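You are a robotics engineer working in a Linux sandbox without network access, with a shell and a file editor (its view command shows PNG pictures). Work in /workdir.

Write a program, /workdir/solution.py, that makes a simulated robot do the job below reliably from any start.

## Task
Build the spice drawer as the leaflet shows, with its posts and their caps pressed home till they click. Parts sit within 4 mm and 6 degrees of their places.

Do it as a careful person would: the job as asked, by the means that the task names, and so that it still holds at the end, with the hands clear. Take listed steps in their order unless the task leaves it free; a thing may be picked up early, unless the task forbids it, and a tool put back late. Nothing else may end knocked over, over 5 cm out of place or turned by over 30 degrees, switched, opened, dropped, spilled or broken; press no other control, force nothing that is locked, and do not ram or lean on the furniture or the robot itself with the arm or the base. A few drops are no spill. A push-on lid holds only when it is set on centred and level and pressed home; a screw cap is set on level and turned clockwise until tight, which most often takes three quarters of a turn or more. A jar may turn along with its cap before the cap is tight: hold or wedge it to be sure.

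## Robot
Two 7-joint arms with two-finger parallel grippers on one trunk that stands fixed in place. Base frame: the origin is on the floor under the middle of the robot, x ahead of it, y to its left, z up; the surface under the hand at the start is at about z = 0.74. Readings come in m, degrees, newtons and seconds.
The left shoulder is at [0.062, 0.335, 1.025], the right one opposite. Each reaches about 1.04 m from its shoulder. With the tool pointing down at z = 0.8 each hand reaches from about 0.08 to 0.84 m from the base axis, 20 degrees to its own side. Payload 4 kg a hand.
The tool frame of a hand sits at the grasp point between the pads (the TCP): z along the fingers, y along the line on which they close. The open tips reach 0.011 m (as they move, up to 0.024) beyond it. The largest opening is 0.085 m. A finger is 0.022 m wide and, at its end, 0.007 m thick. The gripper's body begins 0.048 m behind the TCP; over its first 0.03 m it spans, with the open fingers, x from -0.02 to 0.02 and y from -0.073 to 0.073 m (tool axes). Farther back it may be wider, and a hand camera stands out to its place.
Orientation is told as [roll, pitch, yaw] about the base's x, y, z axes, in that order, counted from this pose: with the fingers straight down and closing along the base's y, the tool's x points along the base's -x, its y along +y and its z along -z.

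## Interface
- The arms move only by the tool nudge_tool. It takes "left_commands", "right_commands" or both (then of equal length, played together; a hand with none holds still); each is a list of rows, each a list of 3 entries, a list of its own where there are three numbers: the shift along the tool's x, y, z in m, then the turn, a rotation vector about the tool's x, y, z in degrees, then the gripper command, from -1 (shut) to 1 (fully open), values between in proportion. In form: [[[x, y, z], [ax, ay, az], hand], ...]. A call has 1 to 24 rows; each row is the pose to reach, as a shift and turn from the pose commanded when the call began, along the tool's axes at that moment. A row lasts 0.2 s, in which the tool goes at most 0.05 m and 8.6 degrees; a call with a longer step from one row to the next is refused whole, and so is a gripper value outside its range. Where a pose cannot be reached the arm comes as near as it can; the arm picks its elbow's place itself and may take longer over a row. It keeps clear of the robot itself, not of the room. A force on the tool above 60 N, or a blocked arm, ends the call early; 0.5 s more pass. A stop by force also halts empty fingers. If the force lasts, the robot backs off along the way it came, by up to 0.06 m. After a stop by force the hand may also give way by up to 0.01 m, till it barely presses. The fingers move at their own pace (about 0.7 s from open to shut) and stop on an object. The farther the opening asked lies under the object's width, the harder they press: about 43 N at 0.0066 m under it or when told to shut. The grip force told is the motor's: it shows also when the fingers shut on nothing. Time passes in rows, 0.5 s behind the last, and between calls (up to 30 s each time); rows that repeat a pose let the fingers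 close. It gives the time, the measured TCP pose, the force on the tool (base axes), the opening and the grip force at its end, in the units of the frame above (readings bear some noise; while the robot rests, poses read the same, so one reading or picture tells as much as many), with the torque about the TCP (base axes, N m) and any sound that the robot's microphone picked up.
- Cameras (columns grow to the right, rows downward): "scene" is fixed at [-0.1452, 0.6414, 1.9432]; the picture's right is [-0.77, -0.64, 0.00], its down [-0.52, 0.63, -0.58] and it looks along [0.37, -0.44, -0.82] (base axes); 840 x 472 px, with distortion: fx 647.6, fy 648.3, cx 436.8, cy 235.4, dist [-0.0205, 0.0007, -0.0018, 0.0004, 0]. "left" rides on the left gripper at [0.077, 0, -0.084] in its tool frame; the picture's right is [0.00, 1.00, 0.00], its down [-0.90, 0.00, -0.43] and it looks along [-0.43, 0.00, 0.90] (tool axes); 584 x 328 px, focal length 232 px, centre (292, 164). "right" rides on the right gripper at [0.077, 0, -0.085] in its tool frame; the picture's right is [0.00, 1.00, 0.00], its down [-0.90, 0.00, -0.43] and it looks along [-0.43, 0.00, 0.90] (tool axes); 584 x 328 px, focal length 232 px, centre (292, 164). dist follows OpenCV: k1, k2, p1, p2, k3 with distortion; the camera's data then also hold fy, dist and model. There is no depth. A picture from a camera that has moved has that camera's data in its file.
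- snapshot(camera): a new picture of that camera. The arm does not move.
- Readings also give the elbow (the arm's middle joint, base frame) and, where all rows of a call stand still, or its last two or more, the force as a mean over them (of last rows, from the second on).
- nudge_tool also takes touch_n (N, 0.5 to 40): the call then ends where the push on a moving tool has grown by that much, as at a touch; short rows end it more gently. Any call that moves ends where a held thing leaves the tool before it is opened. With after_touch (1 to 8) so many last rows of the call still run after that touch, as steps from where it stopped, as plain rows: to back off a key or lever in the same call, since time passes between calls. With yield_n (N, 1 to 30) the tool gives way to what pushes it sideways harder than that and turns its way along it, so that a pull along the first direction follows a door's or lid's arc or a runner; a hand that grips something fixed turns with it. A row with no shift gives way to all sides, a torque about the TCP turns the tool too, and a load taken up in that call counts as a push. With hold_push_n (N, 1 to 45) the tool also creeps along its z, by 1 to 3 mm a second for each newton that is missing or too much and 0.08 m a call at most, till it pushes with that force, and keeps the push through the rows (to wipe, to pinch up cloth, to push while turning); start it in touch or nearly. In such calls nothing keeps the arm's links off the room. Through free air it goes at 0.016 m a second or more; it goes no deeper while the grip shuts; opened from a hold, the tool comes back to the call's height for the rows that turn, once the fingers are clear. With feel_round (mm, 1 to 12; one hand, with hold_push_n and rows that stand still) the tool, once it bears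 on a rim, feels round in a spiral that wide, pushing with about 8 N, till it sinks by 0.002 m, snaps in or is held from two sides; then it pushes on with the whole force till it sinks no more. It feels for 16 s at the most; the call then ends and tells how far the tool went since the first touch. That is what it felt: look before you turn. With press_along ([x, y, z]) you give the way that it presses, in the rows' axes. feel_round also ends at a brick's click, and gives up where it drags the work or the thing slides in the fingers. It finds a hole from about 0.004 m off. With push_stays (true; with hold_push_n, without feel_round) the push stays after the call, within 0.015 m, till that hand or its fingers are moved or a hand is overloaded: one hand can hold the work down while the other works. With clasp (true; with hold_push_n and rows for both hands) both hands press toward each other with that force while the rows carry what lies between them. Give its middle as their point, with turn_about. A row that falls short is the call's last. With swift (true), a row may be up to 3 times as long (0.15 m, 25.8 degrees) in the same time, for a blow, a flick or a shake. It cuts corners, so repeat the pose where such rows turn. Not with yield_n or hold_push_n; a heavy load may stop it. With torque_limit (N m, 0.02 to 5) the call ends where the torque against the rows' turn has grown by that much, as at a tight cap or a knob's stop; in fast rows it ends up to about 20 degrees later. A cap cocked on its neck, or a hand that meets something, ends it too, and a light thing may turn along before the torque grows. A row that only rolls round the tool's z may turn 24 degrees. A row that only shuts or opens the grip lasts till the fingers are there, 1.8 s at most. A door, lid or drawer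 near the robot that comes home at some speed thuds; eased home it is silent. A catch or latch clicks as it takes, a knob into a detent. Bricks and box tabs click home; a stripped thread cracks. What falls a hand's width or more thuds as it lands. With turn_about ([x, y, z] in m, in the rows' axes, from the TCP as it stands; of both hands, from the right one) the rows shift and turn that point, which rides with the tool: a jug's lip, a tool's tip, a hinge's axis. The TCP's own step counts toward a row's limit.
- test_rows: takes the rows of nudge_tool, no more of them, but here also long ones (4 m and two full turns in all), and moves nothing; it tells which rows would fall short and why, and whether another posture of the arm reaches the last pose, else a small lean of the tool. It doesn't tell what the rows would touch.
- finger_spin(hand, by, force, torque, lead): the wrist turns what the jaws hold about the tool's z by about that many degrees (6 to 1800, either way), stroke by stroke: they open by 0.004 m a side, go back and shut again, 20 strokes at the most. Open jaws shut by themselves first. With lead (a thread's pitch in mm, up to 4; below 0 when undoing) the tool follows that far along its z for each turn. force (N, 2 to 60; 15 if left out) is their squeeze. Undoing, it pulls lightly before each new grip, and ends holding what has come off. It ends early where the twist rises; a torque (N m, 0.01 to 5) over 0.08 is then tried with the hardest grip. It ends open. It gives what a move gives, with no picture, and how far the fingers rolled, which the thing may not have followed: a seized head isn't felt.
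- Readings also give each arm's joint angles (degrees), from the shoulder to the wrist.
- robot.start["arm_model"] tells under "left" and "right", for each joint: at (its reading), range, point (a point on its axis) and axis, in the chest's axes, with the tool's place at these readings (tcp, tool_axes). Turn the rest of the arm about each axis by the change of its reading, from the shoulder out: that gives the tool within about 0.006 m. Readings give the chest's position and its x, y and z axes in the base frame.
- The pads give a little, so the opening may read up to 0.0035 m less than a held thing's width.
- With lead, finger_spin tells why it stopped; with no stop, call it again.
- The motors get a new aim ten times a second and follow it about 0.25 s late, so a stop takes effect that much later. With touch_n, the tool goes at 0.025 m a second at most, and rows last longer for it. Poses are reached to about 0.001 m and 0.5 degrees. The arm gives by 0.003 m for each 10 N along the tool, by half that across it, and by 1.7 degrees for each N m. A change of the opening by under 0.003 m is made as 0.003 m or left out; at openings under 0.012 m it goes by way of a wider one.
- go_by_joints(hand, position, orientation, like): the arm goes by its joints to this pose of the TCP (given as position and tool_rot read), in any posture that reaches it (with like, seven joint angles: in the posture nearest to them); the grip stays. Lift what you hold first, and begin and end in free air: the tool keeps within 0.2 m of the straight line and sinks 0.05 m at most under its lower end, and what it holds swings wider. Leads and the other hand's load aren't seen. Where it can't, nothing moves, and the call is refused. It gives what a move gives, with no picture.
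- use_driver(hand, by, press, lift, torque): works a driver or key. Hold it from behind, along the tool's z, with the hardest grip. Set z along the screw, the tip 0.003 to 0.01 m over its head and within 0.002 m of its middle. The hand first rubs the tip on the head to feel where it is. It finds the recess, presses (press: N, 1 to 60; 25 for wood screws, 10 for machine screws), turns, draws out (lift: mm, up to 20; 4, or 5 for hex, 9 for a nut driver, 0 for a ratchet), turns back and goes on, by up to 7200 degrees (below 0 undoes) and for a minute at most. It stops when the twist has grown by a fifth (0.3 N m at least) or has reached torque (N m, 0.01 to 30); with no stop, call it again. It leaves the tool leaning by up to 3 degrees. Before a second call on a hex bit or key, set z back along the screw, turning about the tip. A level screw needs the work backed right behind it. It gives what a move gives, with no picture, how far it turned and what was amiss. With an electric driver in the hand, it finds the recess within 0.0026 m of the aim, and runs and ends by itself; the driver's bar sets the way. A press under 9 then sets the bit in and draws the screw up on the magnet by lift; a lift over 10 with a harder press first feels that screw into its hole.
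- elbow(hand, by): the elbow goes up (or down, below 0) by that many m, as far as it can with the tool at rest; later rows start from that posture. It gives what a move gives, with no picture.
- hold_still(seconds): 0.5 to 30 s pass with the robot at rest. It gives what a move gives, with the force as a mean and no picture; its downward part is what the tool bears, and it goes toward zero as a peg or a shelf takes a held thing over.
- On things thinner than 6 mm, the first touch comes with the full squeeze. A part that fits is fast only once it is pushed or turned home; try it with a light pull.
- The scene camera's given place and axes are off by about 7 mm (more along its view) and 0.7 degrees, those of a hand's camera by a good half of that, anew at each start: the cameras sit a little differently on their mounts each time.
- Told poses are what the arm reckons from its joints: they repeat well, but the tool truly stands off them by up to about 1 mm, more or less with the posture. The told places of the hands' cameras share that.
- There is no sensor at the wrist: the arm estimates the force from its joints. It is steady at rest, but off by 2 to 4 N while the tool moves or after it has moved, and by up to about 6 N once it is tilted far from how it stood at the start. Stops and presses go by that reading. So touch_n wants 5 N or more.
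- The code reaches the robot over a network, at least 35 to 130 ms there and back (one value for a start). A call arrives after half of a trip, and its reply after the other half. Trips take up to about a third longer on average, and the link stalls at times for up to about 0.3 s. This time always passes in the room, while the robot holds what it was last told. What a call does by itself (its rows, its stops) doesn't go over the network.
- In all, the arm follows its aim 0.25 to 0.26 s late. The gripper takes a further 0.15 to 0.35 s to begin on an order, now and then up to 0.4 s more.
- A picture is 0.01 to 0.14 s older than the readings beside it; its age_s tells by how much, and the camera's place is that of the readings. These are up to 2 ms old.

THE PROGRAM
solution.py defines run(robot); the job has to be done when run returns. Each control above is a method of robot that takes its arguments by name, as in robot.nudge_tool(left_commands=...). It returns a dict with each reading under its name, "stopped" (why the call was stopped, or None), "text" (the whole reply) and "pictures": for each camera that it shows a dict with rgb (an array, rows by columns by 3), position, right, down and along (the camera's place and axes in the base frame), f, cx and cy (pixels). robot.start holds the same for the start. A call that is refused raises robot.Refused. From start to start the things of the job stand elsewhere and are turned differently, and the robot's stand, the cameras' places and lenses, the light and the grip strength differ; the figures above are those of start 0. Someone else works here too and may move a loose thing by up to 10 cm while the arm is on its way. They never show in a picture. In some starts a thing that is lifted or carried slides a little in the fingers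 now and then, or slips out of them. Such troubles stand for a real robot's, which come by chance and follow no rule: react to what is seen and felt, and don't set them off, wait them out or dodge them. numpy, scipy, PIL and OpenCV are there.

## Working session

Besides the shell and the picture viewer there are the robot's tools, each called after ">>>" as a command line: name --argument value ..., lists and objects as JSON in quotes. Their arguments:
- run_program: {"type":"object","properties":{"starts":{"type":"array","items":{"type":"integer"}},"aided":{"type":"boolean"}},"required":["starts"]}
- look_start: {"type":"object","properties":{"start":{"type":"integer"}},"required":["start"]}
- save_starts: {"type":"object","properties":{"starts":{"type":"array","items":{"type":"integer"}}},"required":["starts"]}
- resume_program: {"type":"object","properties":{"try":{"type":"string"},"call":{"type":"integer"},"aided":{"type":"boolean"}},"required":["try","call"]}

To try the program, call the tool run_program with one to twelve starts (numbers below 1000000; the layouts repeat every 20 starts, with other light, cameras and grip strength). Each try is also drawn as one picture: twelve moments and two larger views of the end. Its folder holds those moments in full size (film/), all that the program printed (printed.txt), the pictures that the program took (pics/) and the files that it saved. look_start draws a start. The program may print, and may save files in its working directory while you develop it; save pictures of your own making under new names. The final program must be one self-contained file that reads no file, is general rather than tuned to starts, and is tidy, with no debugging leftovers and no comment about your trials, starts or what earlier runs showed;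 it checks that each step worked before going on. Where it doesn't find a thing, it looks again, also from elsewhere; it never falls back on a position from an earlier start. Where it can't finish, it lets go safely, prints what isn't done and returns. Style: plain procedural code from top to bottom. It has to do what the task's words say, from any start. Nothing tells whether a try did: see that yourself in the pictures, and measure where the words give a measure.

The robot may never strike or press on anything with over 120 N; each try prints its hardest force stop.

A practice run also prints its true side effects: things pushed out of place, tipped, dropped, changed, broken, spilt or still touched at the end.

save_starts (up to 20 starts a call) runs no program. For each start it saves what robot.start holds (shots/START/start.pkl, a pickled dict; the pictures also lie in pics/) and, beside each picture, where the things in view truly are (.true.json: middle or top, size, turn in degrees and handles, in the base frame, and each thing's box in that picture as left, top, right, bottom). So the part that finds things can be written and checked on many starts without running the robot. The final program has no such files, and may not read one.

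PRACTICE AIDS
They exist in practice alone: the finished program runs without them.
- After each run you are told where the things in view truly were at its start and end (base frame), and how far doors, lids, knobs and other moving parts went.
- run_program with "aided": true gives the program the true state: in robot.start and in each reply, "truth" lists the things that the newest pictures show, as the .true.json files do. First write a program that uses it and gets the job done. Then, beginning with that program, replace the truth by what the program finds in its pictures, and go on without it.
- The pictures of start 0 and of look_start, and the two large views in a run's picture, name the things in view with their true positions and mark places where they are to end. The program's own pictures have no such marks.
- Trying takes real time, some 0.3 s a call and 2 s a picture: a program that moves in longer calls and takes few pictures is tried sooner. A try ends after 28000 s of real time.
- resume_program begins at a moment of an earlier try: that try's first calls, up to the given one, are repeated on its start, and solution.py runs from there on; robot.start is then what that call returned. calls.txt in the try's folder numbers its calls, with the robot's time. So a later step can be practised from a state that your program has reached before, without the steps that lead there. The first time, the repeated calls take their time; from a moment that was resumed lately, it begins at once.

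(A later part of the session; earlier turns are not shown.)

```bash
cd /workdir && cat src/a_models.py src/b_arm.py
```

```text
"""Build the spice drawer of the leaflet.

Both hand cameras are calibrated on the drawer's bottom, the parts are found by fitting
their edges to the pictures, and each part is looked at again before it is gripped, in the
fingers, and in its place. Poses are 4x4 matrices in the base frame, in metres.
"""
from contextlib import suppress
from functools import cache
from itertools import combinations, product
from types import SimpleNamespace

import cv2
import numpy as np
from scipy.spatial.transform import Rotation

MM = 0.001
HANDS = ("left", "right")
OTHER = {"left": "right", "right": "left"}
SIDE = {"left": 1, "right": -1}

world = SimpleNamespace(last_view={})  # all that is known about the robot and the table; filled by run


# ---------------------------------------------------------------- poses


def pose(position=(0, 0, 0), turn=(0, 0, 0)):
    """A pose from a position and a rotation vector in degrees."""
    result = np.eye(4)
    result[:3, :3] = Rotation.from_rotvec(np.array(turn, float), degrees=True).as_matrix()
    result[:3, 3] = position
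    return result


def flat_pose(x, y, z, yaw=0.0):
    return pose((x, y, z), (0, 0, yaw))


def tool_pose(position, heading, tilt):
    """The camera sits on the side of heading; the fingers lean that way by tilt."""
    result = pose(position, (0, 0, heading)) @ pose(turn=(0, -tilt, 0))
    return result @ np.diag([1.0, -1.0, -1.0, 1.0])


def shifted(start, shift):
    result = start.copy()
    result[:3, 3] += shift
    return result


def raised(start, height):
    return shifted(start, (0, 0, height))


def backed_off(tool):
    return tool @ pose((0, 0, -0.11))


def unit(vectors):
    return vectors / np.linalg.norm(vectors, axis=-1, keepdims=True)


def inverse(of):
    return np.linalg.inv(of)


def middle_of(part):
    return transform(part.place, (part.shape.low + part.shape.high) / 2)


def transform(by, points):
    return points @ by[:3, :3].T + by[:3, 3]


def turn_of(matrix):
    return Rotation.from_matrix(matrix[:3, :3]).as_rotvec(degrees=True)


def yaw_of(matrix):
    return np.degrees(np.arctan2(matrix[1, 0], matrix[0, 0]))


def heading_of(tool):
    return np.degrees(np.arctan2(tool[0, 1], -tool[1, 1]))


def tilt_of(tool):
    return np.degrees(np.arctan2(tool[2, 0], -tool[2, 2]))


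def gap_between(first, second):
    """Distance and angle between two poses."""
    step = inverse(first) @ second
    return np.linalg.norm(step[:3, 3]), np.linalg.norm(turn_of(step))


QUARTER_TURNS = [pose(turn=turn) for turn in Rotation.create_group("O").as_rotvec(degrees=True)]
FACES = [pose(turn=turn) for turn in (  # each brings another face of a part to the top
    (0, 0, 0), (90, 0, 0), (-90, 0, 0), (0, 90, 0), (0, -90, 0), (180, 0, 0))]


# ---------------------------------------------------------------- shapes
# A shape is a set of boxes (low corner, high corner) and points along its edges. A part's
# frame has x along its length and z up, with the origin in the middle of its seat.


def box(x, y, z):
    """A box from three spans in mm; a single number is a half width."""
    spans = [(-span, span) if np.isscalar(span) else sorted(span) for span in (x, y, z)]
    return np.array(spans, float).T * MM


def box_distance(points, boxes):
    """Signed distance of each point to each box."""
    beyond = np.maximum(boxes[:, 0] - points[:, None], points[:, None] - boxes[:, 1])
    return np.linalg.norm(np.maximum(beyond, 0), axis=2) + np.minimum(beyond.max(axis=2), 0)


def box_corners(boxes):
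    upper = np.array(list(product((False, True), repeat=3)))
    return np.where(upper, boxes[:, 1, None], boxes[:, 0, None]).reshape(-1, 3)


def box_edges(boxes, count):
    """Points on all edges of the boxes, and the edges' directions."""
    points, directions = [], []
    for corners, axis, first, second in product(boxes, range(3), (0, 1), (0, 1)):
        shares = count(corners[1, axis] - corners[0, axis])
        line = np.empty((len(shares), 3))
        line[:, axis] = corners[0, axis] + shares * (corners[1, axis] - corners[0, axis])
        line[:, axis - 1] = corners[first, axis - 1]
        line[:, axis - 2] = corners[second, axis - 2]
        points.append(line)
        directions.append(np.tile(np.eye(3)[axis], (len(line), 1)))
    return np.vstack(points), np.vstack(directions)


def shares_for_seeing(length):
    count = int(np.ceil(1.2 * np.sqrt(length / MM))) * (length > 2 * MM)
    return (np.arange(count) + 1) / (count + 1)


def shares_for_touching(length):
    return np.linspace(0, 1, int(length / (5 * MM)) + 2)


def make_shape(boxes, hull=None, holes=()):
    """The boxes give edges and hide things; the hull is what can be hit, its first box the body."""
    solid = np.array(boxes)
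    points, directions = box_edges(solid, shares_for_seeing)
    across = np.roll(directions, 1, axis=1), np.roll(directions, 2, axis=1)
    filled = sum(box_distance(points + 0.2 * MM * (a * across[0] + b * across[1]), solid).min(1) < 0
                 for a, b in product((-1, 1), repeat=2))
    points, directions = points[filled == 1], directions[filled == 1]
    if holes:
        rims, rim_directions = box_edges(holes, shares_for_seeing)
        top = rims[:, 2] > -0.1 * MM
        points = np.vstack([points, rims[top]])
        directions = np.vstack([directions, rim_directions[top]])
    hull = solid if hull is None else np.array(hull)
    return SimpleNamespace(boxes=solid, points=points, directions=directions, hull=hull,
                           outline=box_edges(hull, shares_for_touching)[0], corners=box_corners(hull),
                           low=hull[:, 0].min(0), high=hull[:, 1].max(0))


HOLE_X, HOLE_Y, PITCH = 136, 86, 65
CORNERS = list(product((-1, 1), repeat=2))
RIBS = [box((x + 3 * side, x + 7.5 * side), (3, 8), (0, 58))
        for x in (-PITCH, 0, PITCH) for side in (-1, 1)]
RIB_HULLS = [box((x - 10, x + 10), (3, 8), (0, 62)) for x in (-PITCH, 0, PITCH)]
LONG_WALL = box(130, 3, (0, 66))
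HANDLE = box(38, (-23, -3), (32, 42))

SHAPES = {
    "bottom": make_shape(
        [box(152, 102, (-16, 0))],
        holes=[box((a * HOLE_X - 6.35, a * HOLE_X + 6.35), (b * HOLE_Y - 6.35, b * HOLE_Y + 6.35),
                   (-14, 0)) for a, b in CORNERS]),
    "post": make_shape(
        [box((3.6 * a, 12 * a), (3.6 * b, 12 * b), (0, 90.5)) for a, b in CORNERS]
        + [box((4.9 * a, 10.7 * a), (4.9 * b, 10.7 * b), (90.5, 92)) for a, b in CORNERS]
        + [box(6, 6, (-11, 0)), box(2.8, 2.8, (0, 92))],
        hull=[box(12, 12, (0, 92)), box(6, 6, (-12, 0))]),
    "front": make_shape([LONG_WALL, *RIBS], hull=[LONG_WALL, *RIB_HULLS, HANDLE]),
    "back": make_shape([LONG_WALL, *RIBS], hull=[LONG_WALL, *RIB_HULLS]),
    "side": make_shape([box(80, 3, (0, 66))]),
    "short divider": make_shape(
        [box((3, 82), 2.5, (0, 58)), box((-82, -3), 2.5, (0, 58)), box(3, 2.5, (0, 29))],
        hull=[box(82, 2.5, (0, 58))]),
    "long divider": make_shape(
        [box(131.5, 2.5, (29, 58))]
        + [box((a * start, a * end), 2.5, (0, 29))
           for a in (-1, 1) for start, end in ((3, PITCH - 3), (PITCH + 3, 131.5))],
        hull=[box(131.5, 2.5, (0, 58))]),
    "long rail": make_shape(
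        [box(122, 7, (0, 14)), box((122, 130), 3, (0, 14)), box((-130, -122), 3, (0, 14))]),
    "short rail": make_shape(
        [box(72, 7, (0, 14)), box((72, 80), 3, (0, 14)), box((-80, -72), 3, (0, 14))]),
    "cap": make_shape([box(15.35, 15.35, (0, 14))], holes=[box(12.35, 12.35, (-1, 0))]),
}

FINGER_HALF_WIDTH = 11 * MM
CAMERA_IN_TOOL = np.array([77, 0, -85]) * MM
CAMERA_VIEW = np.array([-0.43, 0, 0.903])


def finger_reach(opening):
    """How far the finger tips reach beyond the TCP."""
    return np.sqrt((57 * MM) ** 2 - (opening / 2 - 5.5 * MM) ** 2) - 32.7 * MM


@cache
def hand_boxes(opening):
    """The hand in its tool frame; the first two boxes are the pads."""
    half, tip = opening / 2 / MM, finger_reach(opening) / MM
    fingers = [(11, half, half + 7, tip, tip - 38),
               (12, half + 2, half + 13, tip - 6, tip - 38),
               (18, half, half + 31, tip - 39, tip - 58),
               (20, 0.3 * half + 2, 0.7 * half + 46, tip - 56, tip - 75),
               (20, 0, 0.3 * half + 63, tip - 72, -100)]
    return np.array(
        [box(width, (side * inner, side * outer), (low, high))
         for width, inner, outer, low, high in fingers for side in (-1, 1)]
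        + [box(20, 42, (-100, -48)), box(39, 42, (-200, -98)), box((-61, -30), 18, (-119, -79)),
           box((58, 108), 22, (-116, -80)), box((30, 100), 46, (-170, -105)),
           box(55, 55, (-330, -200))])


def debug(*what):
    print("%6.1f" % world.reading["time"], *(each if isinstance(each, (str, bool)) else np.round(each, 3) for each in what))


# ---------------------------------------------------------------- the arms

TOOL_AT_ZERO = np.diag([-1.0, 1.0, -1.0])
JOINT_SIGNS = {"left": np.array([-1, 1, 1, 1, 1, 1, 1]), "right": np.array([1, 1, -1, 1, -1, 1, -1])}
JOINT_LOW = np.array([-150, 5, -150, 10, -150, 15, -162])
JOINT_HIGH = np.array([150, 115, 150, 141, 150, 112, 162])
SWIVELS = np.arange(-20, 81, 10)
WIDE_OPEN = 85 * MM
SHUT = 0.0


class Trouble(Exception):
    """A step did not go as planned. It tells why, and may name a point to look at."""


def take_reply(reply):
    world.reading = reply
    world.clicked = world.clicked or any(
        "heard" in line and ("snap" in line or "click" in line) for line in reply["text"].split("\n"))
    return reply


def measured(hand):
    result = np.eye(4)
    turn = Rotation.from_euler("xyz", world.reading[hand + "_tool_rot"], degrees=True)
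    result[:3, :3] = turn.as_matrix() @ TOOL_AT_ZERO
    result[:3, 3] = world.reading[hand + "_position"]
    return result


def opening_of(hand):
    return world.reading[hand + "_gripper_width"]


def force_on(hand):
    return np.array(world.reading[hand + "_force"])


def arm_geometry(start, hand):
    """Shoulder, and the lengths of upper arm, forearm and hand."""
    model = start["arm_model"][hand]
    points = np.array([*model["point"], model["tcp"]])
    shoulder = np.array(start["chest position"]) + [points[0, 0], points[0, 1], points[1, 2]]
    return shoulder, np.linalg.norm(points[[3, 5, 7]] - points[[1, 3, 5]], axis=1)


def postures(hand, tool):
    """Joint angles for a tool pose at several places of the elbow, and how strained each is."""
    shoulder, (upper, fore, palm) = world.arms[hand]
    axis = tool[:3, 3] - palm * tool[:3, 2] - shoulder
    span = np.linalg.norm(axis)
    if not 0.26 < span < upper + fore - 0.006:
        return np.zeros((1, 7)), np.array([np.inf])
    axis /= span
    along = (upper ** 2 - fore ** 2 + span ** 2) / (2 * span)
    up = np.array([0, 0, 1]) - axis * axis[2]
    up /= np.linalg.norm(up)
    swivel = np.radians(SWIVELS)[:, None]
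    elbow = along * axis + np.sqrt(upper ** 2 - along ** 2) * (
        np.cos(swivel) * up + np.sin(swivel) * np.cross(up, axis) * SIDE[hand])
    links = elbow / upper, (span * axis - elbow) / fore
    hinge = np.cross(*links)
    hinge /= np.linalg.norm(hinge, axis=1, keepdims=True)
    frames = [np.stack([np.cross(hinge, link), hinge, link], axis=2) for link in links]
    wrist = frames[1].transpose(0, 2, 1) @ tool[:3, :3] @ np.diag([-1, -1, 1])
    bend = np.degrees(np.arccos((links[0] * links[1]).sum(1)))
    joints = np.column_stack([ball_angles(frames[0]), bend, ball_angles(wrist)])
    excess = np.maximum(JOINT_LOW - joints, joints - JOINT_HIGH)
    strain = ((SWIVELS - 25) / 60) ** 2 + ((np.maximum(excess + 20, 0) / 20) ** 2).sum(1)
    return joints * JOINT_SIGNS[hand], np.where(excess.max(1) > 0, np.inf, strain)


def ball_angles(frames):
    """The z-y-z angles of rotation matrices."""
    return np.degrees(np.column_stack([np.arctan2(frames[:, 1, 2], frames[:, 0, 2]),
                                       np.arccos(np.clip(frames[:, 2, 2], -1, 1)),
                                       np.arctan2(frames[:, 2, 1], -frames[:, 2, 0])]))


def tools_at(hand, joints):
    """The tool's poses for rows of joint angles."""
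    shoulder, lengths = world.arms[hand]
    tools, frames = np.tile(pose(shoulder), (len(joints), 1, 1)), Rotation.identity()
    for axes, angles, length in zip(("ZYZ", "Y", "ZYZ"), np.hsplit(joints * JOINT_SIGNS[hand], [3, 4]), lengths):
        frames = frames * Rotation.from_euler(axes, angles, degrees=True)
        tools[:, :3, 3] += frames.apply([0, 0, length])
    tools[:, :3, :3] = frames.as_matrix() @ np.diag([-1, -1, 1])
    return tools


def best_posture(hand, tool):
    joints, strains = postures(hand, tool)
    return joints[strains.argmin()], strains.min()


def strain_at(hand, tool):
    return best_posture(hand, tool)[1]


def holds(hand):
    return world.held is not None and world.held.hand == hand


def grips(plan):
    return plan.grasp.width - 3.5 * MM < opening_of(plan.hand) < plan.grasp.width + 2 * MM


def check_hold():
    """Follow the part that is held, and notice when it has slipped out."""
    if plan := world.held:
        plan.part.place = measured(plan.hand) @ inverse(plan.grasp.tool)
        if not grips(plan):
            world.held = None
            lose(plan.part)
            raise Trouble(f"the {plan.part.kind} has slipped out", middle_of(plan.part))


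def follow(hand, path, touch=None, **options):
    """Run the tool through these poses. Tells whether it went all the way."""
    grip = float(np.clip(2 * world.asked[hand] / WIDE_OPEN - 1, -1, 1))
    options.update({"touch_n": touch} if touch else {})
    for first in range(0, len(path), 24):
        start, poses = world.aim[hand], path[first:first + 24]
        steps = [inverse(start) @ goal for goal in poses]
        rows = [[step[:3, 3].tolist(), turn_of(step).tolist(), grip] for step in steps]
        reply = take_reply(world.robot.nudge_tool(**{hand + "_commands": rows}, **options))
        stopped = reply["stopped"] or "out of reach" in reply["text"]
        world.aim[hand] = measured(hand) if stopped else poses[-1]
        if "on the row's line" in (reply["stopped"] or ""):
            line = poses[-1][:3, 3] - start[:3, 3]
            share = (measured(hand)[:3, 3] - start[:3, 3]) @ line / max(line @ line, 1e-12)
            on_line = shifted(poses[-1], (share - 1) * line)
            if gap_between(on_line, measured(hand))[0] < 2 * MM:  # else the hand has given way
                world.aim[hand] = on_line
        check_hold()
        if stopped:
            return False
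    return True


def line_to(start, goal, step):
    distance, angle = gap_between(start, goal)
    count = max(1, int(np.ceil(max(distance / step, angle / 7.5))))
    turn = turn_of(inverse(start) @ goal)
    return [shifted(start @ pose(turn=turn * share), (goal[:3, 3] - start[:3, 3]) * share)
            for share in np.arange(1, count + 1) / count]


def move(hand, goal, step=0.035, touch=None):
    return follow(hand, line_to(world.aim[hand], goal, step), touch)


def set_fingers(hand, opening):
    world.asked[hand] = opening
    follow(hand, [world.aim[hand]])


def go_by_joints(hand, goal, joints):
    turn = Rotation.from_matrix(goal[:3, :3] @ TOOL_AT_ZERO).as_euler("xyz", degrees=True)
    try:
        reply = take_reply(world.robot.go_by_joints(
            hand=hand, position=goal[:3, 3].tolist(), orientation=turn.tolist(), like=joints.tolist()))
    except world.robot.Refused:
        return
    world.aim[hand] = measured(hand) if reply["stopped"] else goal
    check_hold()
    if reply["stopped"]:
        raise Trouble(reply["stopped"])


def glide(hand, goal, joints, splits=3):
    """Go by the joints; where the hand or its load would sag or swing out, by way of a better midpoint."""
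    way = np.linspace(world.reading[hand + "_joint angles"], joints, 9)
    tools = tools_at(hand, way)
    corners = corners_with(world.held.grasp) if holds(hand) else box_corners(hand_boxes(opening_of(hand)))
    lows = np.array([transform(tool, corners)[:, 2].min() for tool in tools])
    swing = ((tools[0] + tools[-1]) / 2 - tools[4])[:3, 3] * [1, 1, 0]
    if splits and (lows.min() < min(lows[0], lows[-1], world.ceiling) - 4 * MM or np.linalg.norm(swing) > 0.03):
        for share in (1, 0.5, 0):
            middle = raised(shifted(tools[4], share * swing), max((lows[0] + lows[-1]) / 2 + 0.01 - lows[4], 0))
            choices, strains = postures(hand, middle)
            changes = np.abs(choices - way[4]).max(1) + strains
            if changes.min() < 45:
                glide(hand, middle, choices[changes.argmin()], splits - 1)
                return glide(hand, goal, joints, splits - 1)
    go_by_joints(hand, goal, joints)


def route(hand, start, goal):
    """Even steps from start to goal, turning the way round that suits the arm best."""
    turn = (heading_of(goal) - heading_of(start)) % 360
    routes = []
    for swing in (turn, turn - 360):
        lean = turn_of(inverse(start) @ pose(turn=(0, 0, -swing)) @ goal)
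        shift = goal[:3, 3] - start[:3, 3]
        count = int(max(np.linalg.norm(shift) / 0.2, abs(swing) / 40, np.linalg.norm(lean) / 40)) + 1
        steps = [pose(turn=(0, 0, swing * share)) @ start @ pose(turn=lean * share)
                 for share in np.arange(1, count + 1) / count]
        for index, step in enumerate(steps, 1):
            step[:3, 3] = start[:3, 3] + shift * index / count
        joints, strains = zip(*(best_posture(hand, step) for step in [start, *steps]))
        jump = np.abs(np.diff(joints, axis=0)).max()
        routes.append((min(max(strains[1:]), 20) + abs(swing) / 360 + max(jump - 120, 0) / 20, steps))
    return min(routes, key=lambda entry: entry[0])[1]


def travel(hand, goal):
    """Go through free air, in a good posture all the way, with a load above all else."""
    for step in route(hand, world.aim[hand], goal):
        if holds(hand):
            step = max(step, aloft(step, world.held.grasp), key=lambda tool: tool[2, 3])
        joints, strain = best_posture(hand, step)
        if np.isfinite(strain):
            glide(hand, step, joints)
    if gap_between(world.aim[hand], step)[0] > MM and not move(hand, step):
        raise Trouble("a place is out of reach")
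```

```bash
cd /workdir && cat src/c_vision.py src/d_finding.py
```

```text
# ---------------------------------------------------------------- pictures


def edge_field(rgb):
    """For each pixel, an edge's normal as (cos, sin) of twice its angle, scaled by its clarity."""
    smooth = cv2.GaussianBlur(np.log(rgb + 25), (0, 0), 0.7)
    across = cv2.Sobel(smooth, cv2.CV_32F, 1, 0) / 8
    down = cv2.Sobel(smooth, cv2.CV_32F, 0, 1) / 8
    xx, xy, yy = (across * across).sum(2), (across * down).sum(2), (down * down).sum(2)
    floor = max(10 * np.median(xx + yy), 0.025 ** 2)
    return np.dstack([xx - yy, 2 * xy]) / (xx + yy + floor)[..., None]


def make_view(hand, picture):
    told = np.eye(4)
    axes = np.column_stack([picture["right"], picture["down"], picture["along"]])
    told[:3, :3], told[:3, 3] = Rotation.from_matrix(axes).as_matrix(), picture["position"]
    rgb = np.asarray(picture["rgb"], np.float32)
    world.last_view[hand] = SimpleNamespace(
        hand=hand, told=told, focal=picture["f"], centre=np.array([picture["cx"], picture["cy"]]) - 0.5,
        rgb=rgb, edges=edge_field(rgb), tool=measured(hand),
        hands=[(measured(each), hand_boxes(opening_of(each))[:11 if each == hand else None])
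               for each in HANDS])
    return world.last_view[hand]


def take_view(hand):
    return make_view(hand, world.robot.snapshot(camera=hand)["pictures"][hand])


def camera_of(view):
    return view.told @ world.camera_fix[view.hand]


def project(view, points):
    """Pixels of points, and their depths."""
    local = transform(inverse(camera_of(view)), points)
    depth = np.maximum(local[:, 2], MM)
    return local[:, :2] / depth[:, None] * view.focal + view.centre, depth


def sample(image, pixels, interpolation=cv2.INTER_LINEAR):
    return cv2.remap(image, pixels.astype(np.float32), None, interpolation)


def in_picture(view, pixels, margin=3):
    height, width = view.rgb.shape[:2]
    return ((pixels > margin) & (pixels < [width - 1 - margin, height - 1 - margin])).all(-1)


def hidden(view, points, blockers):
    """Which points lie behind one of the blockers (pose, boxes) or behind a hand."""
    result = np.zeros(len(points), bool)
    for place, boxes in [*blockers, *view.hands]:
        into = inverse(place)
        start = transform(into, points)
        ray = transform(into, camera_of(view)[:3, 3]) - start + 1e-9
        low = (boxes[:, 0] + 0.1 * MM - start[:, None]) / ray[:, None]
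        high = (boxes[:, 1] - 0.1 * MM - start[:, None]) / ray[:, None]
        enter, leave = np.minimum(low, high).max(2), np.maximum(low, high).min(2)
        result |= ((enter < leave) & (leave > 0.004) & (enter < 1)).any(1)
    return result


def visible_edges(view, bodies, blockers):
    """The edge points of the bodies (shape, pose) that the view shows, with their directions."""
    points = np.vstack([transform(place, shape.points) for shape, place in bodies])
    directions = np.vstack([shape.directions @ place[:3, :3].T for shape, place in bodies])
    rays = points - camera_of(view)[:3, 3]
    rays /= np.linalg.norm(rays, axis=1, keepdims=True)
    pixels, depth = project(view, points)
    keep = in_picture(view, pixels) & (depth > 0.02) & (np.abs((rays * directions).sum(1)) < 0.985)
    points, directions = points[keep], directions[keep]
    keep = ~hidden(view, points, [*blockers, *((place, shape.boxes) for shape, place in bodies)])
    return points[keep], directions[keep]


def edge_geometry(view, points, directions, frame):
    """Pixels and normals of edge points, and how the pixels follow a small move of the frame."""
    pixels, depth = project(view, points)
    axes = camera_of(view)[:3, :3].T
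    slope = (pixels - view.centre) / view.focal
    follow_point = (axes[:2] - slope[:, :, None] * axes[2]) * (view.focal / depth)[:, None, None]
    tangents = np.einsum("nij,nj->ni", follow_point, directions)
    tangents /= np.linalg.norm(tangents, axis=1, keepdims=True)
    by_shift = follow_point @ frame[:3, :3]
    by_turn = np.cross(transform(inverse(frame), points)[:, None], by_shift) * np.pi / 180
    return pixels, tangents[:, ::-1] * [1, -1], np.concatenate([by_shift, by_turn], axis=2)


def edge_support(view, pixels, normals):
    """How clearly the picture has an edge with that normal there, from -1 to 1."""
    field = sample(view.edges, pixels)
    return (field[..., 0] * (normals[:, 0] ** 2 - normals[:, 1] ** 2)
            + field[..., 1] * 2 * normals[:, 0] * normals[:, 1])


def edge_offsets(view, pixels, normals, radius):
    """How far along its normal the nearest clear edge lies from each pixel, and a weight."""
    steps = np.arange(-radius - 1, radius + 1.01, 0.5)
    line = pixels[:, None] + steps[:, None] * normals[:, None]
    tangents = (normals[:, ::-1] * [1, -1])[:, None]
    profile = sum(sample(view.rgb, line + side * tangents, cv2.INTER_CUBIC) for side in (-1, 0, 1))
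    slope = np.linalg.norm(profile[:, 2:] - profile[:, :-2], axis=2)
    before, here, after = slope[:, :-2], slope[:, 1:-1], slope[:, 2:]
    support = edge_support(view, line[:, 2:-2].transpose(1, 0, 2), normals).T
    merit = (here >= before) & (here >= after)
    merit = merit * np.maximum(support, 0) * np.exp(-0.5 * (steps[2:-2] / radius) ** 2) * here ** 0.5
    rows, best = np.arange(len(pixels)), merit.argmax(1)
    before, here, after = before[rows, best], here[rows, best], after[rows, best]
    offsets = steps[2:-2][best] + 0.25 * (before - after) / np.minimum(before - 2 * here + after, -1e-6)
    return np.clip(offsets, -radius, radius), np.maximum(support[rows, best], 0) * (merit[rows, best] > 0)


def moved_by(frame, step):
    """The motion in the base frame that moves frame by step (shift and turn along its axes)."""
    return frame @ pose(step[:3], step[3:]) @ inverse(frame)


def sweep(bodies, frame, views, blockers, spans, count):
    """Distinct steps of the frame, within the spans, that put many edge points on edges."""
    seen = [(view, *visible_edges(view, bodies, blockers)) for view in views]
    seen = [(view, *edge_geometry(view, points, directions, frame))
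            for view, points, directions in seen if len(points)]
    if not seen or not any(spans):
        return []
    pace = np.sqrt(np.vstack([(jacobian ** 2).sum(1) for *_, jacobian in seen]).mean(0))
    sizes = np.ceil(np.array(spans) * pace / 1.1)
    while np.prod(2 * sizes + 1) > 20000:
        sizes = np.ceil(sizes * 0.9 - 0.3 * (sizes > 1))
    axes = [np.linspace(-span, span, int(2 * size + 1)) for span, size in zip(spans, sizes)]
    steps = np.stack(np.meshgrid(*axes), axis=-1).reshape(-1, 6).astype(np.float32)
    total = np.zeros(len(steps))
    for view, pixels, normals, jacobian in seen:
        shifts = (steps @ jacobian.reshape(-1, 6).T.astype(np.float32)).reshape(len(steps), -1, 2)
        total += edge_support(view, shifts + pixels.astype(np.float32), normals).sum(1)
    peaks = []
    for _ in range(count):
        peaks.append(steps[total.argmax()].astype(float))
        total[np.linalg.norm((steps - peaks[-1]) * pace, axis=1) < 2.5] = -np.inf
    return peaks


def refine(bodies, frame, views, blockers, first, spread):
    """Move the bodies by a first step of the frame, then onto the nearest edges, held by spread."""
    motion = moved_by(frame, first)
    bodies, frame = [(shape, motion @ place) for shape, place in bodies], motion @ frame
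    seen = [(view, *visible_edges(view, bodies, blockers)) for view in views]
    seen = [entry for entry in seen if len(entry[1])]
    stiffness, step, hits = np.diag(1 / np.array(spread) ** 2), np.zeros(6), []
    for radius in (2.5, 2, 1.5, 1.5, 1.5):
        matrix, vector, hits, now = stiffness.copy(), -stiffness @ step, [], moved_by(frame, step)
        for view, points, directions in seen:
            pixels, normals, jacobian = edge_geometry(
                view, transform(now, points), directions @ now[:3, :3].T, now @ frame)
            offsets, weights = edge_offsets(view, pixels, normals, radius)
            hits += list((weights > 0.25) & (np.abs(offsets) < 0.9))
            weights = weights / (1 + (offsets / (0.35 * radius)) ** 2)
            rows = np.einsum("ni,nij->nj", normals, jacobian)
            matrix += rows.T @ (rows * weights[:, None])
            vector += rows.T @ (offsets * weights)
        step = step + np.linalg.solve(matrix, vector)
    return SimpleNamespace(motion=moved_by(frame, step) @ motion, share=sum(hits) / max(len(hits), 1),
                           count=len(hits), merit=sum(hits) - 0.35 * len(hits))


def fit(bodies, frame, views, blockers, spans, spread, guesses=2):
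    """The motion that makes the edges of the bodies (shape, pose) match the views.

    The frame is searched within the spans, but a match away from where the bodies are
    thought to be has to be clearly better. Also tells the share of edge points on edges.
    """
    near = refine(bodies, frame, views, blockers, np.zeros(6), spread)
    near.merit += 3 + 0.03 * near.count
    others = [refine(bodies, frame, views, blockers, step, spread)
              for step in sweep(bodies, frame, views, blockers, spans, guesses)]
    return max([near, *others], key=lambda result: result.merit)


def fit_camera(hand, views, bottom):
    """Find how the camera sits on its mount, together with the pose of the bottom it sees."""
    shape = SHAPES["bottom"]
    stiffness = np.diag(1 / np.array([6 * MM] * 3 + [0.7] * 3 + [0.05, 0.05, 1e-6, 1e-3, 1e-3, 10]) ** 2)
    for radius in (10, 8, 6, 4, 3, 2, 1.5, 1.5, 1.5):
        fix = world.camera_fix[hand]
        matrix, hits = stiffness.copy(), []
        vector = -stiffness @ np.concatenate([fix[:3, 3], turn_of(fix), np.zeros(6)])
        for view in views:
            points, directions = visible_edges(view, [(shape, bottom)], [])
            top = transform(inverse(bottom), points)[:, 2] > -0.1 * MM
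            if not top.any():
                continue
            pixels, normals, by_bottom = edge_geometry(view, points[top], directions[top], bottom)
            by_camera = -edge_geometry(view, points[top], directions[top], camera_of(view))[2]
            offsets, weights = edge_offsets(view, pixels, normals, radius)
            hits.append((weights > 0.25) & (np.abs(offsets) < 0.6))
            weights = weights / (1 + (offsets / (0.3 * radius)) ** 2)
            rows = np.einsum("ni,nij->nj", normals, np.concatenate([by_camera, by_bottom], axis=2))
            matrix += rows.T @ (rows * weights[:, None])
            vector += rows.T @ (offsets * weights)
        step = np.linalg.solve(matrix, vector)
        world.camera_fix[hand] = fix @ pose(step[:3], step[3:6])
        bottom = bottom @ pose(step[6:9], step[9:])
    return bottom, np.concatenate(hits).mean() if hits else 0.0


# ---------------------------------------------------------------- finding the parts

TABLE_Z, MAT_Z, RACK_Z = 0.740, 0.743, 0.744
CELL = 2 * MM
COUNTS = {"post": 4, "front": 1, "back": 1, "long divider": 1, "side": 2, "short divider": 3,
          "long rail": 2, "short rail": 2, "cap": 4}
COLOURS = {  # against the white of the bottom: log of brightness, log of red over blue
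    "bottom": (0, 0), "post": (-0.3, -0.05), "front": (-0.5, -0.3), "back": (-0.55, 0.72),
    "side": (-0.55, 0.72), "short divider": (-1.05, 0.5), "long divider": (-1.05, 0.5),
    "long rail": (0, -0.05), "short rail": (0, -0.05), "cap": (-1.3, -0.1), "table": (-0.3, 0.3)}


def new_part(kind, place):
    return SimpleNamespace(kind=kind, shape=SHAPES[kind], place=place, built=False, checked=False, vague=False)


def all_but(*parts):
    return [part for part in world.parts if not any(part is other for other in parts)]


def loose(kind=None):
    return [part for part in world.parts if not part.built and kind in (None, part.kind)]


def built(*kinds):
    return [part for part in world.parts if part.built and (not kinds or part.kind in kinds)]


def lose(part):
    world.parts = all_but(part)
    world.lost.append(part)
    world.searched = False


def is_astray(part):
    """Whether a part is tipped over or rests on other things."""
    return part.place[2, 2] < 0.995 or part.place[2, 3] + part.shape.low[2] > RACK_Z + 4 * MM


def blockers_but(*parts):
    return [(part.place, part.shape.boxes) for part in all_but(*parts)]


def likeness(kind, colours, tolerance=0.6):
    logs = np.log(colours + 0.02)
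    brightness, warmth = COLOURS[kind]
    return np.exp(-0.5 * ((logs.mean(-1) - brightness) / tolerance) ** 2
                  - 0.5 * ((logs[..., 0] - logs[..., 2] - warmth) / 0.18) ** 2)


def top_view(views, height, region):
    """The views laid onto a level plane: their mean edge field and colour, and their weight."""
    size = np.round((region[1] - region[0]) / (4 * CELL)).astype(int)
    coarse = np.stack(np.meshgrid(*map(np.arange, size)), axis=-1).reshape(-1, 2) * 4 + 1.5
    coarse = np.column_stack([coarse * CELL + region[0], np.full(len(coarse), height)])
    plane = np.array([[CELL, 0, region[0, 0]], [0, CELL, region[0, 1]], [0, 0, height], [0, 0, 1]])
    total = np.zeros((*4 * size[::-1], 6), np.float32)
    for view in views:
        camera = camera_of(view)
        pixels, depth = project(view, coarse)
        weight = 0.027 * (camera[2, 3] - height) / np.linalg.norm(coarse - camera[:3, 3], axis=1) ** 4
        near = in_picture(view, pixels, 8) & (depth > 0.02) & (weight > 0.08)
        if not near.any():
            continue
        near[near] = ~hidden(view, coarse[near], blockers_but())
        weight = (np.minimum(weight, 1) * near).reshape(size[::-1]).astype(np.float32)
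        weight = cv2.resize(cv2.erode(weight, np.ones((2, 2))), None, fx=4, fy=4)[..., None]
        lens = np.diag([view.focal, view.focal, 1.0])
        lens[:2, 2] = view.centre
        flat = cv2.warpPerspective(view.rgb, lens @ inverse(camera)[:3] @ plane, tuple(4 * size),
                                   flags=cv2.INTER_LINEAR | cv2.WARP_INVERSE_MAP)
        total += weight * np.dstack([edge_field(flat), flat / world.white[view.hand], 0 * weight + 1])
    weight = total[..., 5:]
    return total[..., :2] / (weight + 0.2), total[..., 2:5] / (weight + 1e-6), weight[..., 0]


def floors_of(kind):
    """Rails and caps are laid out on the table, the other parts mostly in racks."""
    return [TABLE_Z] if kind in ("long rail", "short rail", "cap") else [TABLE_Z, RACK_Z]


def likely_places(kind, views, region):
    """Where the top of an upright part shows its outline and colour, best first."""
    shape = SHAPES[kind]
    rest = pose((0, 0, (MAT_Z if kind == "bottom" else floors_of(kind)[-1]) - shape.low[2]))
    points, directions = transform(rest, shape.points), shape.directions
    level = np.abs(directions[:, 2]) < 0.1
    level &= points[:, 2] > points[level, 2].max() - MM
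    edges, colours, _ = top_view(views, points[level, 2].max(), region)
    rim, slants = points[level, :2], np.arctan2(directions[level, 1], directions[level, 0])
    middle, half = rim.mean(0), np.ptp(rim, axis=0) / 2
    face = middle + (rim - middle) * np.where(half < 4 * MM, 0, 0.7)
    outermost = np.abs(rim - middle) > half - MM
    around = (rim + 6 * MM * np.sign(rim - middle) * outermost)[outermost.any(1)]
    radius = int(np.linalg.norm(around, axis=1).max() / CELL) + 2
    maps = np.pad(np.dstack([edges, likeness(kind, colours)]), [(radius, radius)] * 2 + [(0, 0)])
    best = np.zeros(edges.shape[:2], np.float32)
    best_yaw = best.copy()
    for yaw in np.arange(0, np.pi, min(2 / radius, 0.15)):
        into_cells = np.array([[np.cos(yaw), np.sin(yaw)], [-np.sin(yaw), np.cos(yaw)]]) / CELL
        template = np.zeros((2 * radius + 1, 2 * radius + 1, 3), np.float32)
        for spots, channel, values in ((rim, 0, -np.cos(2 * (slants + yaw))),
                                       (rim, 1, -np.sin(2 * (slants + yaw))),
                                       (face, 2, 0.7), (around, 2, -0.35)):
            columns, rows = np.round(spots @ into_cells + radius).astype(int).T
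            np.add.at(template, (rows, columns, channel), values / len(spots))
        score = cv2.matchTemplate(maps, template, cv2.TM_CCORR)
        best_yaw[score > best], best = yaw, np.maximum(best, score)
    places = []
    while best.max() > 0.4 and len(places) < 16:
        row, column = np.unravel_index(best.argmax(), best.shape)
        cell, yaw = np.array([column, row]), best_yaw[row, column]
        places.append((best.max(), flat_pose(*region[0] + cell * CELL, 0, np.degrees(yaw)) @ rest))
        reach = 0.6 * radius * np.array([np.cos(yaw), np.sin(yaw)])
        cv2.line(best, np.int32(cell - reach), np.int32(cell + reach), 0, 12)
    return places


def nearest_views(views, point, count=8):
    views = [view for view in views if in_picture(view, project(view, point[None])[0], -40)[0]]
    return sorted(views, key=lambda view: np.linalg.norm(view.told[:3, 3] - point))[:count]


def refit(part, views, spans, *ignored):
    """Correct a loose part's pose; spans are along it, across it, up, and about the vertical."""
    middle = middle_of(part)
    radius = np.linalg.norm(part.shape.high - part.shape.low) / 2
    frame = flat_pose(*middle, yaw_of(part.place))
    result = fit([(part.shape, part.place)], frame, nearest_views(views, middle), blockers_but(part, *ignored),
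                 [*spans[:3], 0, 0, np.degrees(spans[3] / radius)],
                 [3 * MM, 3 * MM, MM if spans[2] else 1e-5, 0.01, 0.01, 3])
    result.place = result.motion @ part.place
    return result


def overlaps(shape, place, margin):
    """Whether a part would be inside a known one, grown by the margin."""
    core = np.clip(shape.outline, shape.low + 2 * MM, shape.high - 2 * MM)
    return any((box_distance(transform(inverse(other.place) @ place, core), other.shape.hull).min(1)
                < margin).mean() > 0.1 for other in world.parts)


def find_upright(kind, views, region):
    """Add the parts of a kind that stand as they are laid out to the known ones, the others to the lost."""
    shape, doubtful = SHAPES[kind], [SimpleNamespace(share=0, place=world.parts[0].place)]
    for _, place in likely_places(kind, views, region):
        if len(loose(kind)) == COUNTS[kind] or overlaps(shape, place, 4 * MM):
            continue
        fits = [refit(new_part(kind, place @ pose(turn=(0, 0, turn))), views, np.array([6, 2, 3, 2]) * MM)
                for turn in ((0, 180) if kind in ("front", "back") else (0,))]
        best = max(fits, key=lambda result: result.merit)
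        debug(kind, best.share, best.count, best.place[:3, 3], yaw_of(best.place))
        if best.share < 0.45:
            doubtful.append(best)
            continue
        low = best.place[2, 3] + shape.low[2]
        floor = min(floors_of(kind), key=lambda height: abs(height - low))
        world.parts.append(new_part(kind, raised(best.place, floor - low)))
        if floor == RACK_Z:
            world.fixed.append(rack_under(world.parts[-1]))
    hint = max(doubtful, key=lambda result: result.share).place
    world.lost += [new_part(kind, hint) for _ in range(COUNTS[kind] - len(loose(kind)))]


def region_round(point, reach):
    return np.array([point[:2] - reach, point[:2] + reach])


def looking_at(point, distance, heading, tilt):
    """The tool pose whose camera looks at the point."""
    tool = tool_pose((0, 0, 0), heading, tilt)
    return shifted(tool, point - tool[:3, :3] @ (CAMERA_IN_TOOL + distance * CAMERA_VIEW))


def within_reach(hand, tool):
    """This pose, or one as near to it as the arm reaches with ease."""
    for _ in range(15):
        if strain_at(hand, tool) < 3:
            break
        tool = shifted(tool, 0.02 * unit((world.arms[hand][0] + [0.35, 0, 0] - tool[:3, 3]) * [1, 1, 0]))
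    return tool


def look_from(hand, tool):
    travel(hand, within_reach(hand, tool))
    return take_view(hand)


def look_round(hand, point):
    """Views of a point on the table, from above and from all sides."""
    cloud, views = obstacles(world.parts), []
    for lean in [(0, 0, 0)] + [(20 * np.cos(way), 20 * np.sin(way), 0) for way in np.arange(6) * np.pi / 3]:
        choices = []
        for heading in range(0, 360, 30):
            wanted = pose((*point[:2], TABLE_Z), lean) @ looking_at(np.zeros(3), 0.32, heading, 25)
            tool = within_reach(hand, raised(wanted, world.ceiling - SAFE_Z))
            choices.append((strain_at(hand, tool) + 25 * gap_between(wanted, tool)[0]
                            + gap_between(world.aim[hand], tool)[1] / 60, tool))
        for cost, tool in sorted(choices, key=lambda choice: choice[0]):
            if np.isfinite(cost) and clearance(tool, WIDE_OPEN, cloud) > 0.014 and arm_gap(hand, tool) > 0.16:
                views.append(look_from(hand, tool))
                break
    return views


def resting_pose(hand):
    return tool_pose((0.48 if holds(hand) else 0.33, 0.5 * SIDE[hand], 1.08), -110 * SIDE[hand], 0)


def go_to_rest(hand):
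    if gap_between(world.aim[hand], resting_pose(hand))[0] > 2 * MM:
        travel(hand, resting_pose(hand))


def find_bottom(hand):
    for x, y in (0.58, 0), (0.5, 0.15), (0.5, -0.15), (0.68, -0.1), (0.68, 0.1):
        point = np.array([x, y, TABLE_Z])
        view = look_from(hand, looking_at(point, 0.4, -90 * SIDE[hand], 25))
        for score, place in likely_places("bottom", [view], region_round(point, 0.36))[:1]:
            debug("bottom", score, place[:3, 3], yaw_of(place))
            if score > 0.7:
                return place, view
    raise Trouble("the drawer's bottom is not in sight")


def white_of(views, bottom):
    spots = transform(bottom, np.array([[0.06 * a, 0.04 * b, 0] for a, b in CORNERS]))
    return np.median([sample(view.rgb, project(view, spots)[0][None]) for view in views], axis=(0, 1, 2))


def survey(hand):
    """Look at the bottom from all round and over the hand's half of the table; calibrate."""
    bottom, view = find_bottom(hand)
    middle, side, views = bottom[:3, 3], SIDE[hand], [view]
    for distance, heading, tilt in (0.3, 130, 0), (0.3, 180, 0), (0.36, 90, 45), (0.3, 40, 10), (
            0.32, 0, 45), (0.25, -20, 20):
        views.append(look_from(hand, looking_at(middle, distance, -heading * side, tilt)))
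    for x, y in [(0.12, y) for y in (0.05, 0.2, 0.35, 0.5)] + [(-0.15, y) for y in (0.5, 0.35, 0.2, 0.05)]:
        views.append(look_from(hand, looking_at(middle + [x, y * side, 0], 0.35, -30 * side, 25)))
    go_to_rest(hand)
    world.camera_fix[hand] = np.eye(4)
    bottom = fit_camera(hand, views[:7], bottom)[0]
    bottom, share = fit_camera(hand, views, bottom)
    world.white[hand] = white_of(views[:7], bottom)
    debug(hand, share, bottom[:3, 3], yaw_of(bottom), world.camera_fix[hand][:3, 3] * 1e3)
    if share < 0.62 - 0.06 * world.troubles:
        raise Trouble("the pictures of the drawer's bottom do not agree")
    return bottom, views


def map_table(views, region):
    """Find the bare stretches of the table, and the leaflet that leans behind the bottom."""
    colours, weight = top_view(views, TABLE_Z, region)[1:]
    logs = np.log(cv2.GaussianBlur(colours, (0, 0), 1) + 0.02)
    rough = np.linalg.norm(cv2.morphologyEx(logs, cv2.MORPH_GRADIENT, np.ones((3, 3))), axis=2) > 0.2
    bare = (likeness("table", colours, 1.5) > 0.5) & ~rough & (weight > 0.2)
    specks = cv2.connectedComponentsWithStats(np.uint8(~bare))
    bare |= specks[2][specks[1], cv2.CC_STAT_AREA] < 60
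    world.room = cv2.distanceTransform(np.pad(np.uint8(bare), 1), cv2.DIST_L2, 5)[1:-1, 1:-1] * CELL
    world.region = region

    paper = np.uint8((likeness("bottom", colours, 1.5) > 0.5) & (weight > 0.1))
    bottom = world.parts[0]
    outline = np.int32((transform(bottom.place, bottom.shape.outline)[:, :2] - region[0]) / CELL)
    cv2.fillConvexPoly(paper, cv2.convexHull(outline), 0)
    paper[:, :int(outline[:, 0].mean())] = 0
    paper = cv2.morphologyEx(paper, cv2.MORPH_OPEN, np.ones((11, 11)))
    rows = np.flatnonzero(paper.any(1))
    if len(rows) < 50:
        return
    edge = np.column_stack([paper[rows].argmax(1), rows]) * CELL + region[0]
    quarter = len(edge) // 4
    steps = edge[quarter:] - edge[:-quarter]
    frame = flat_pose(0, 0, TABLE_Z, -np.degrees(np.median(np.arctan2(steps[:, 0], steps[:, 1]))))
    edge = edge @ frame[:2, :2]
    foot = np.median(edge[:, 0])
    along = edge[np.abs(edge[:, 0] - foot) < 12 * MM, 1]
    up, along = (each.ravel() for each in np.meshgrid(
        np.arange(0, 0.32, 0.012), np.arange(along.min() - 0.01, along.max() + 0.02, 0.012)))
    world.fixed.append(transform(frame, np.column_stack([foot + 0.45 * up, along, 0.008 + 0.9 * up])))
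```

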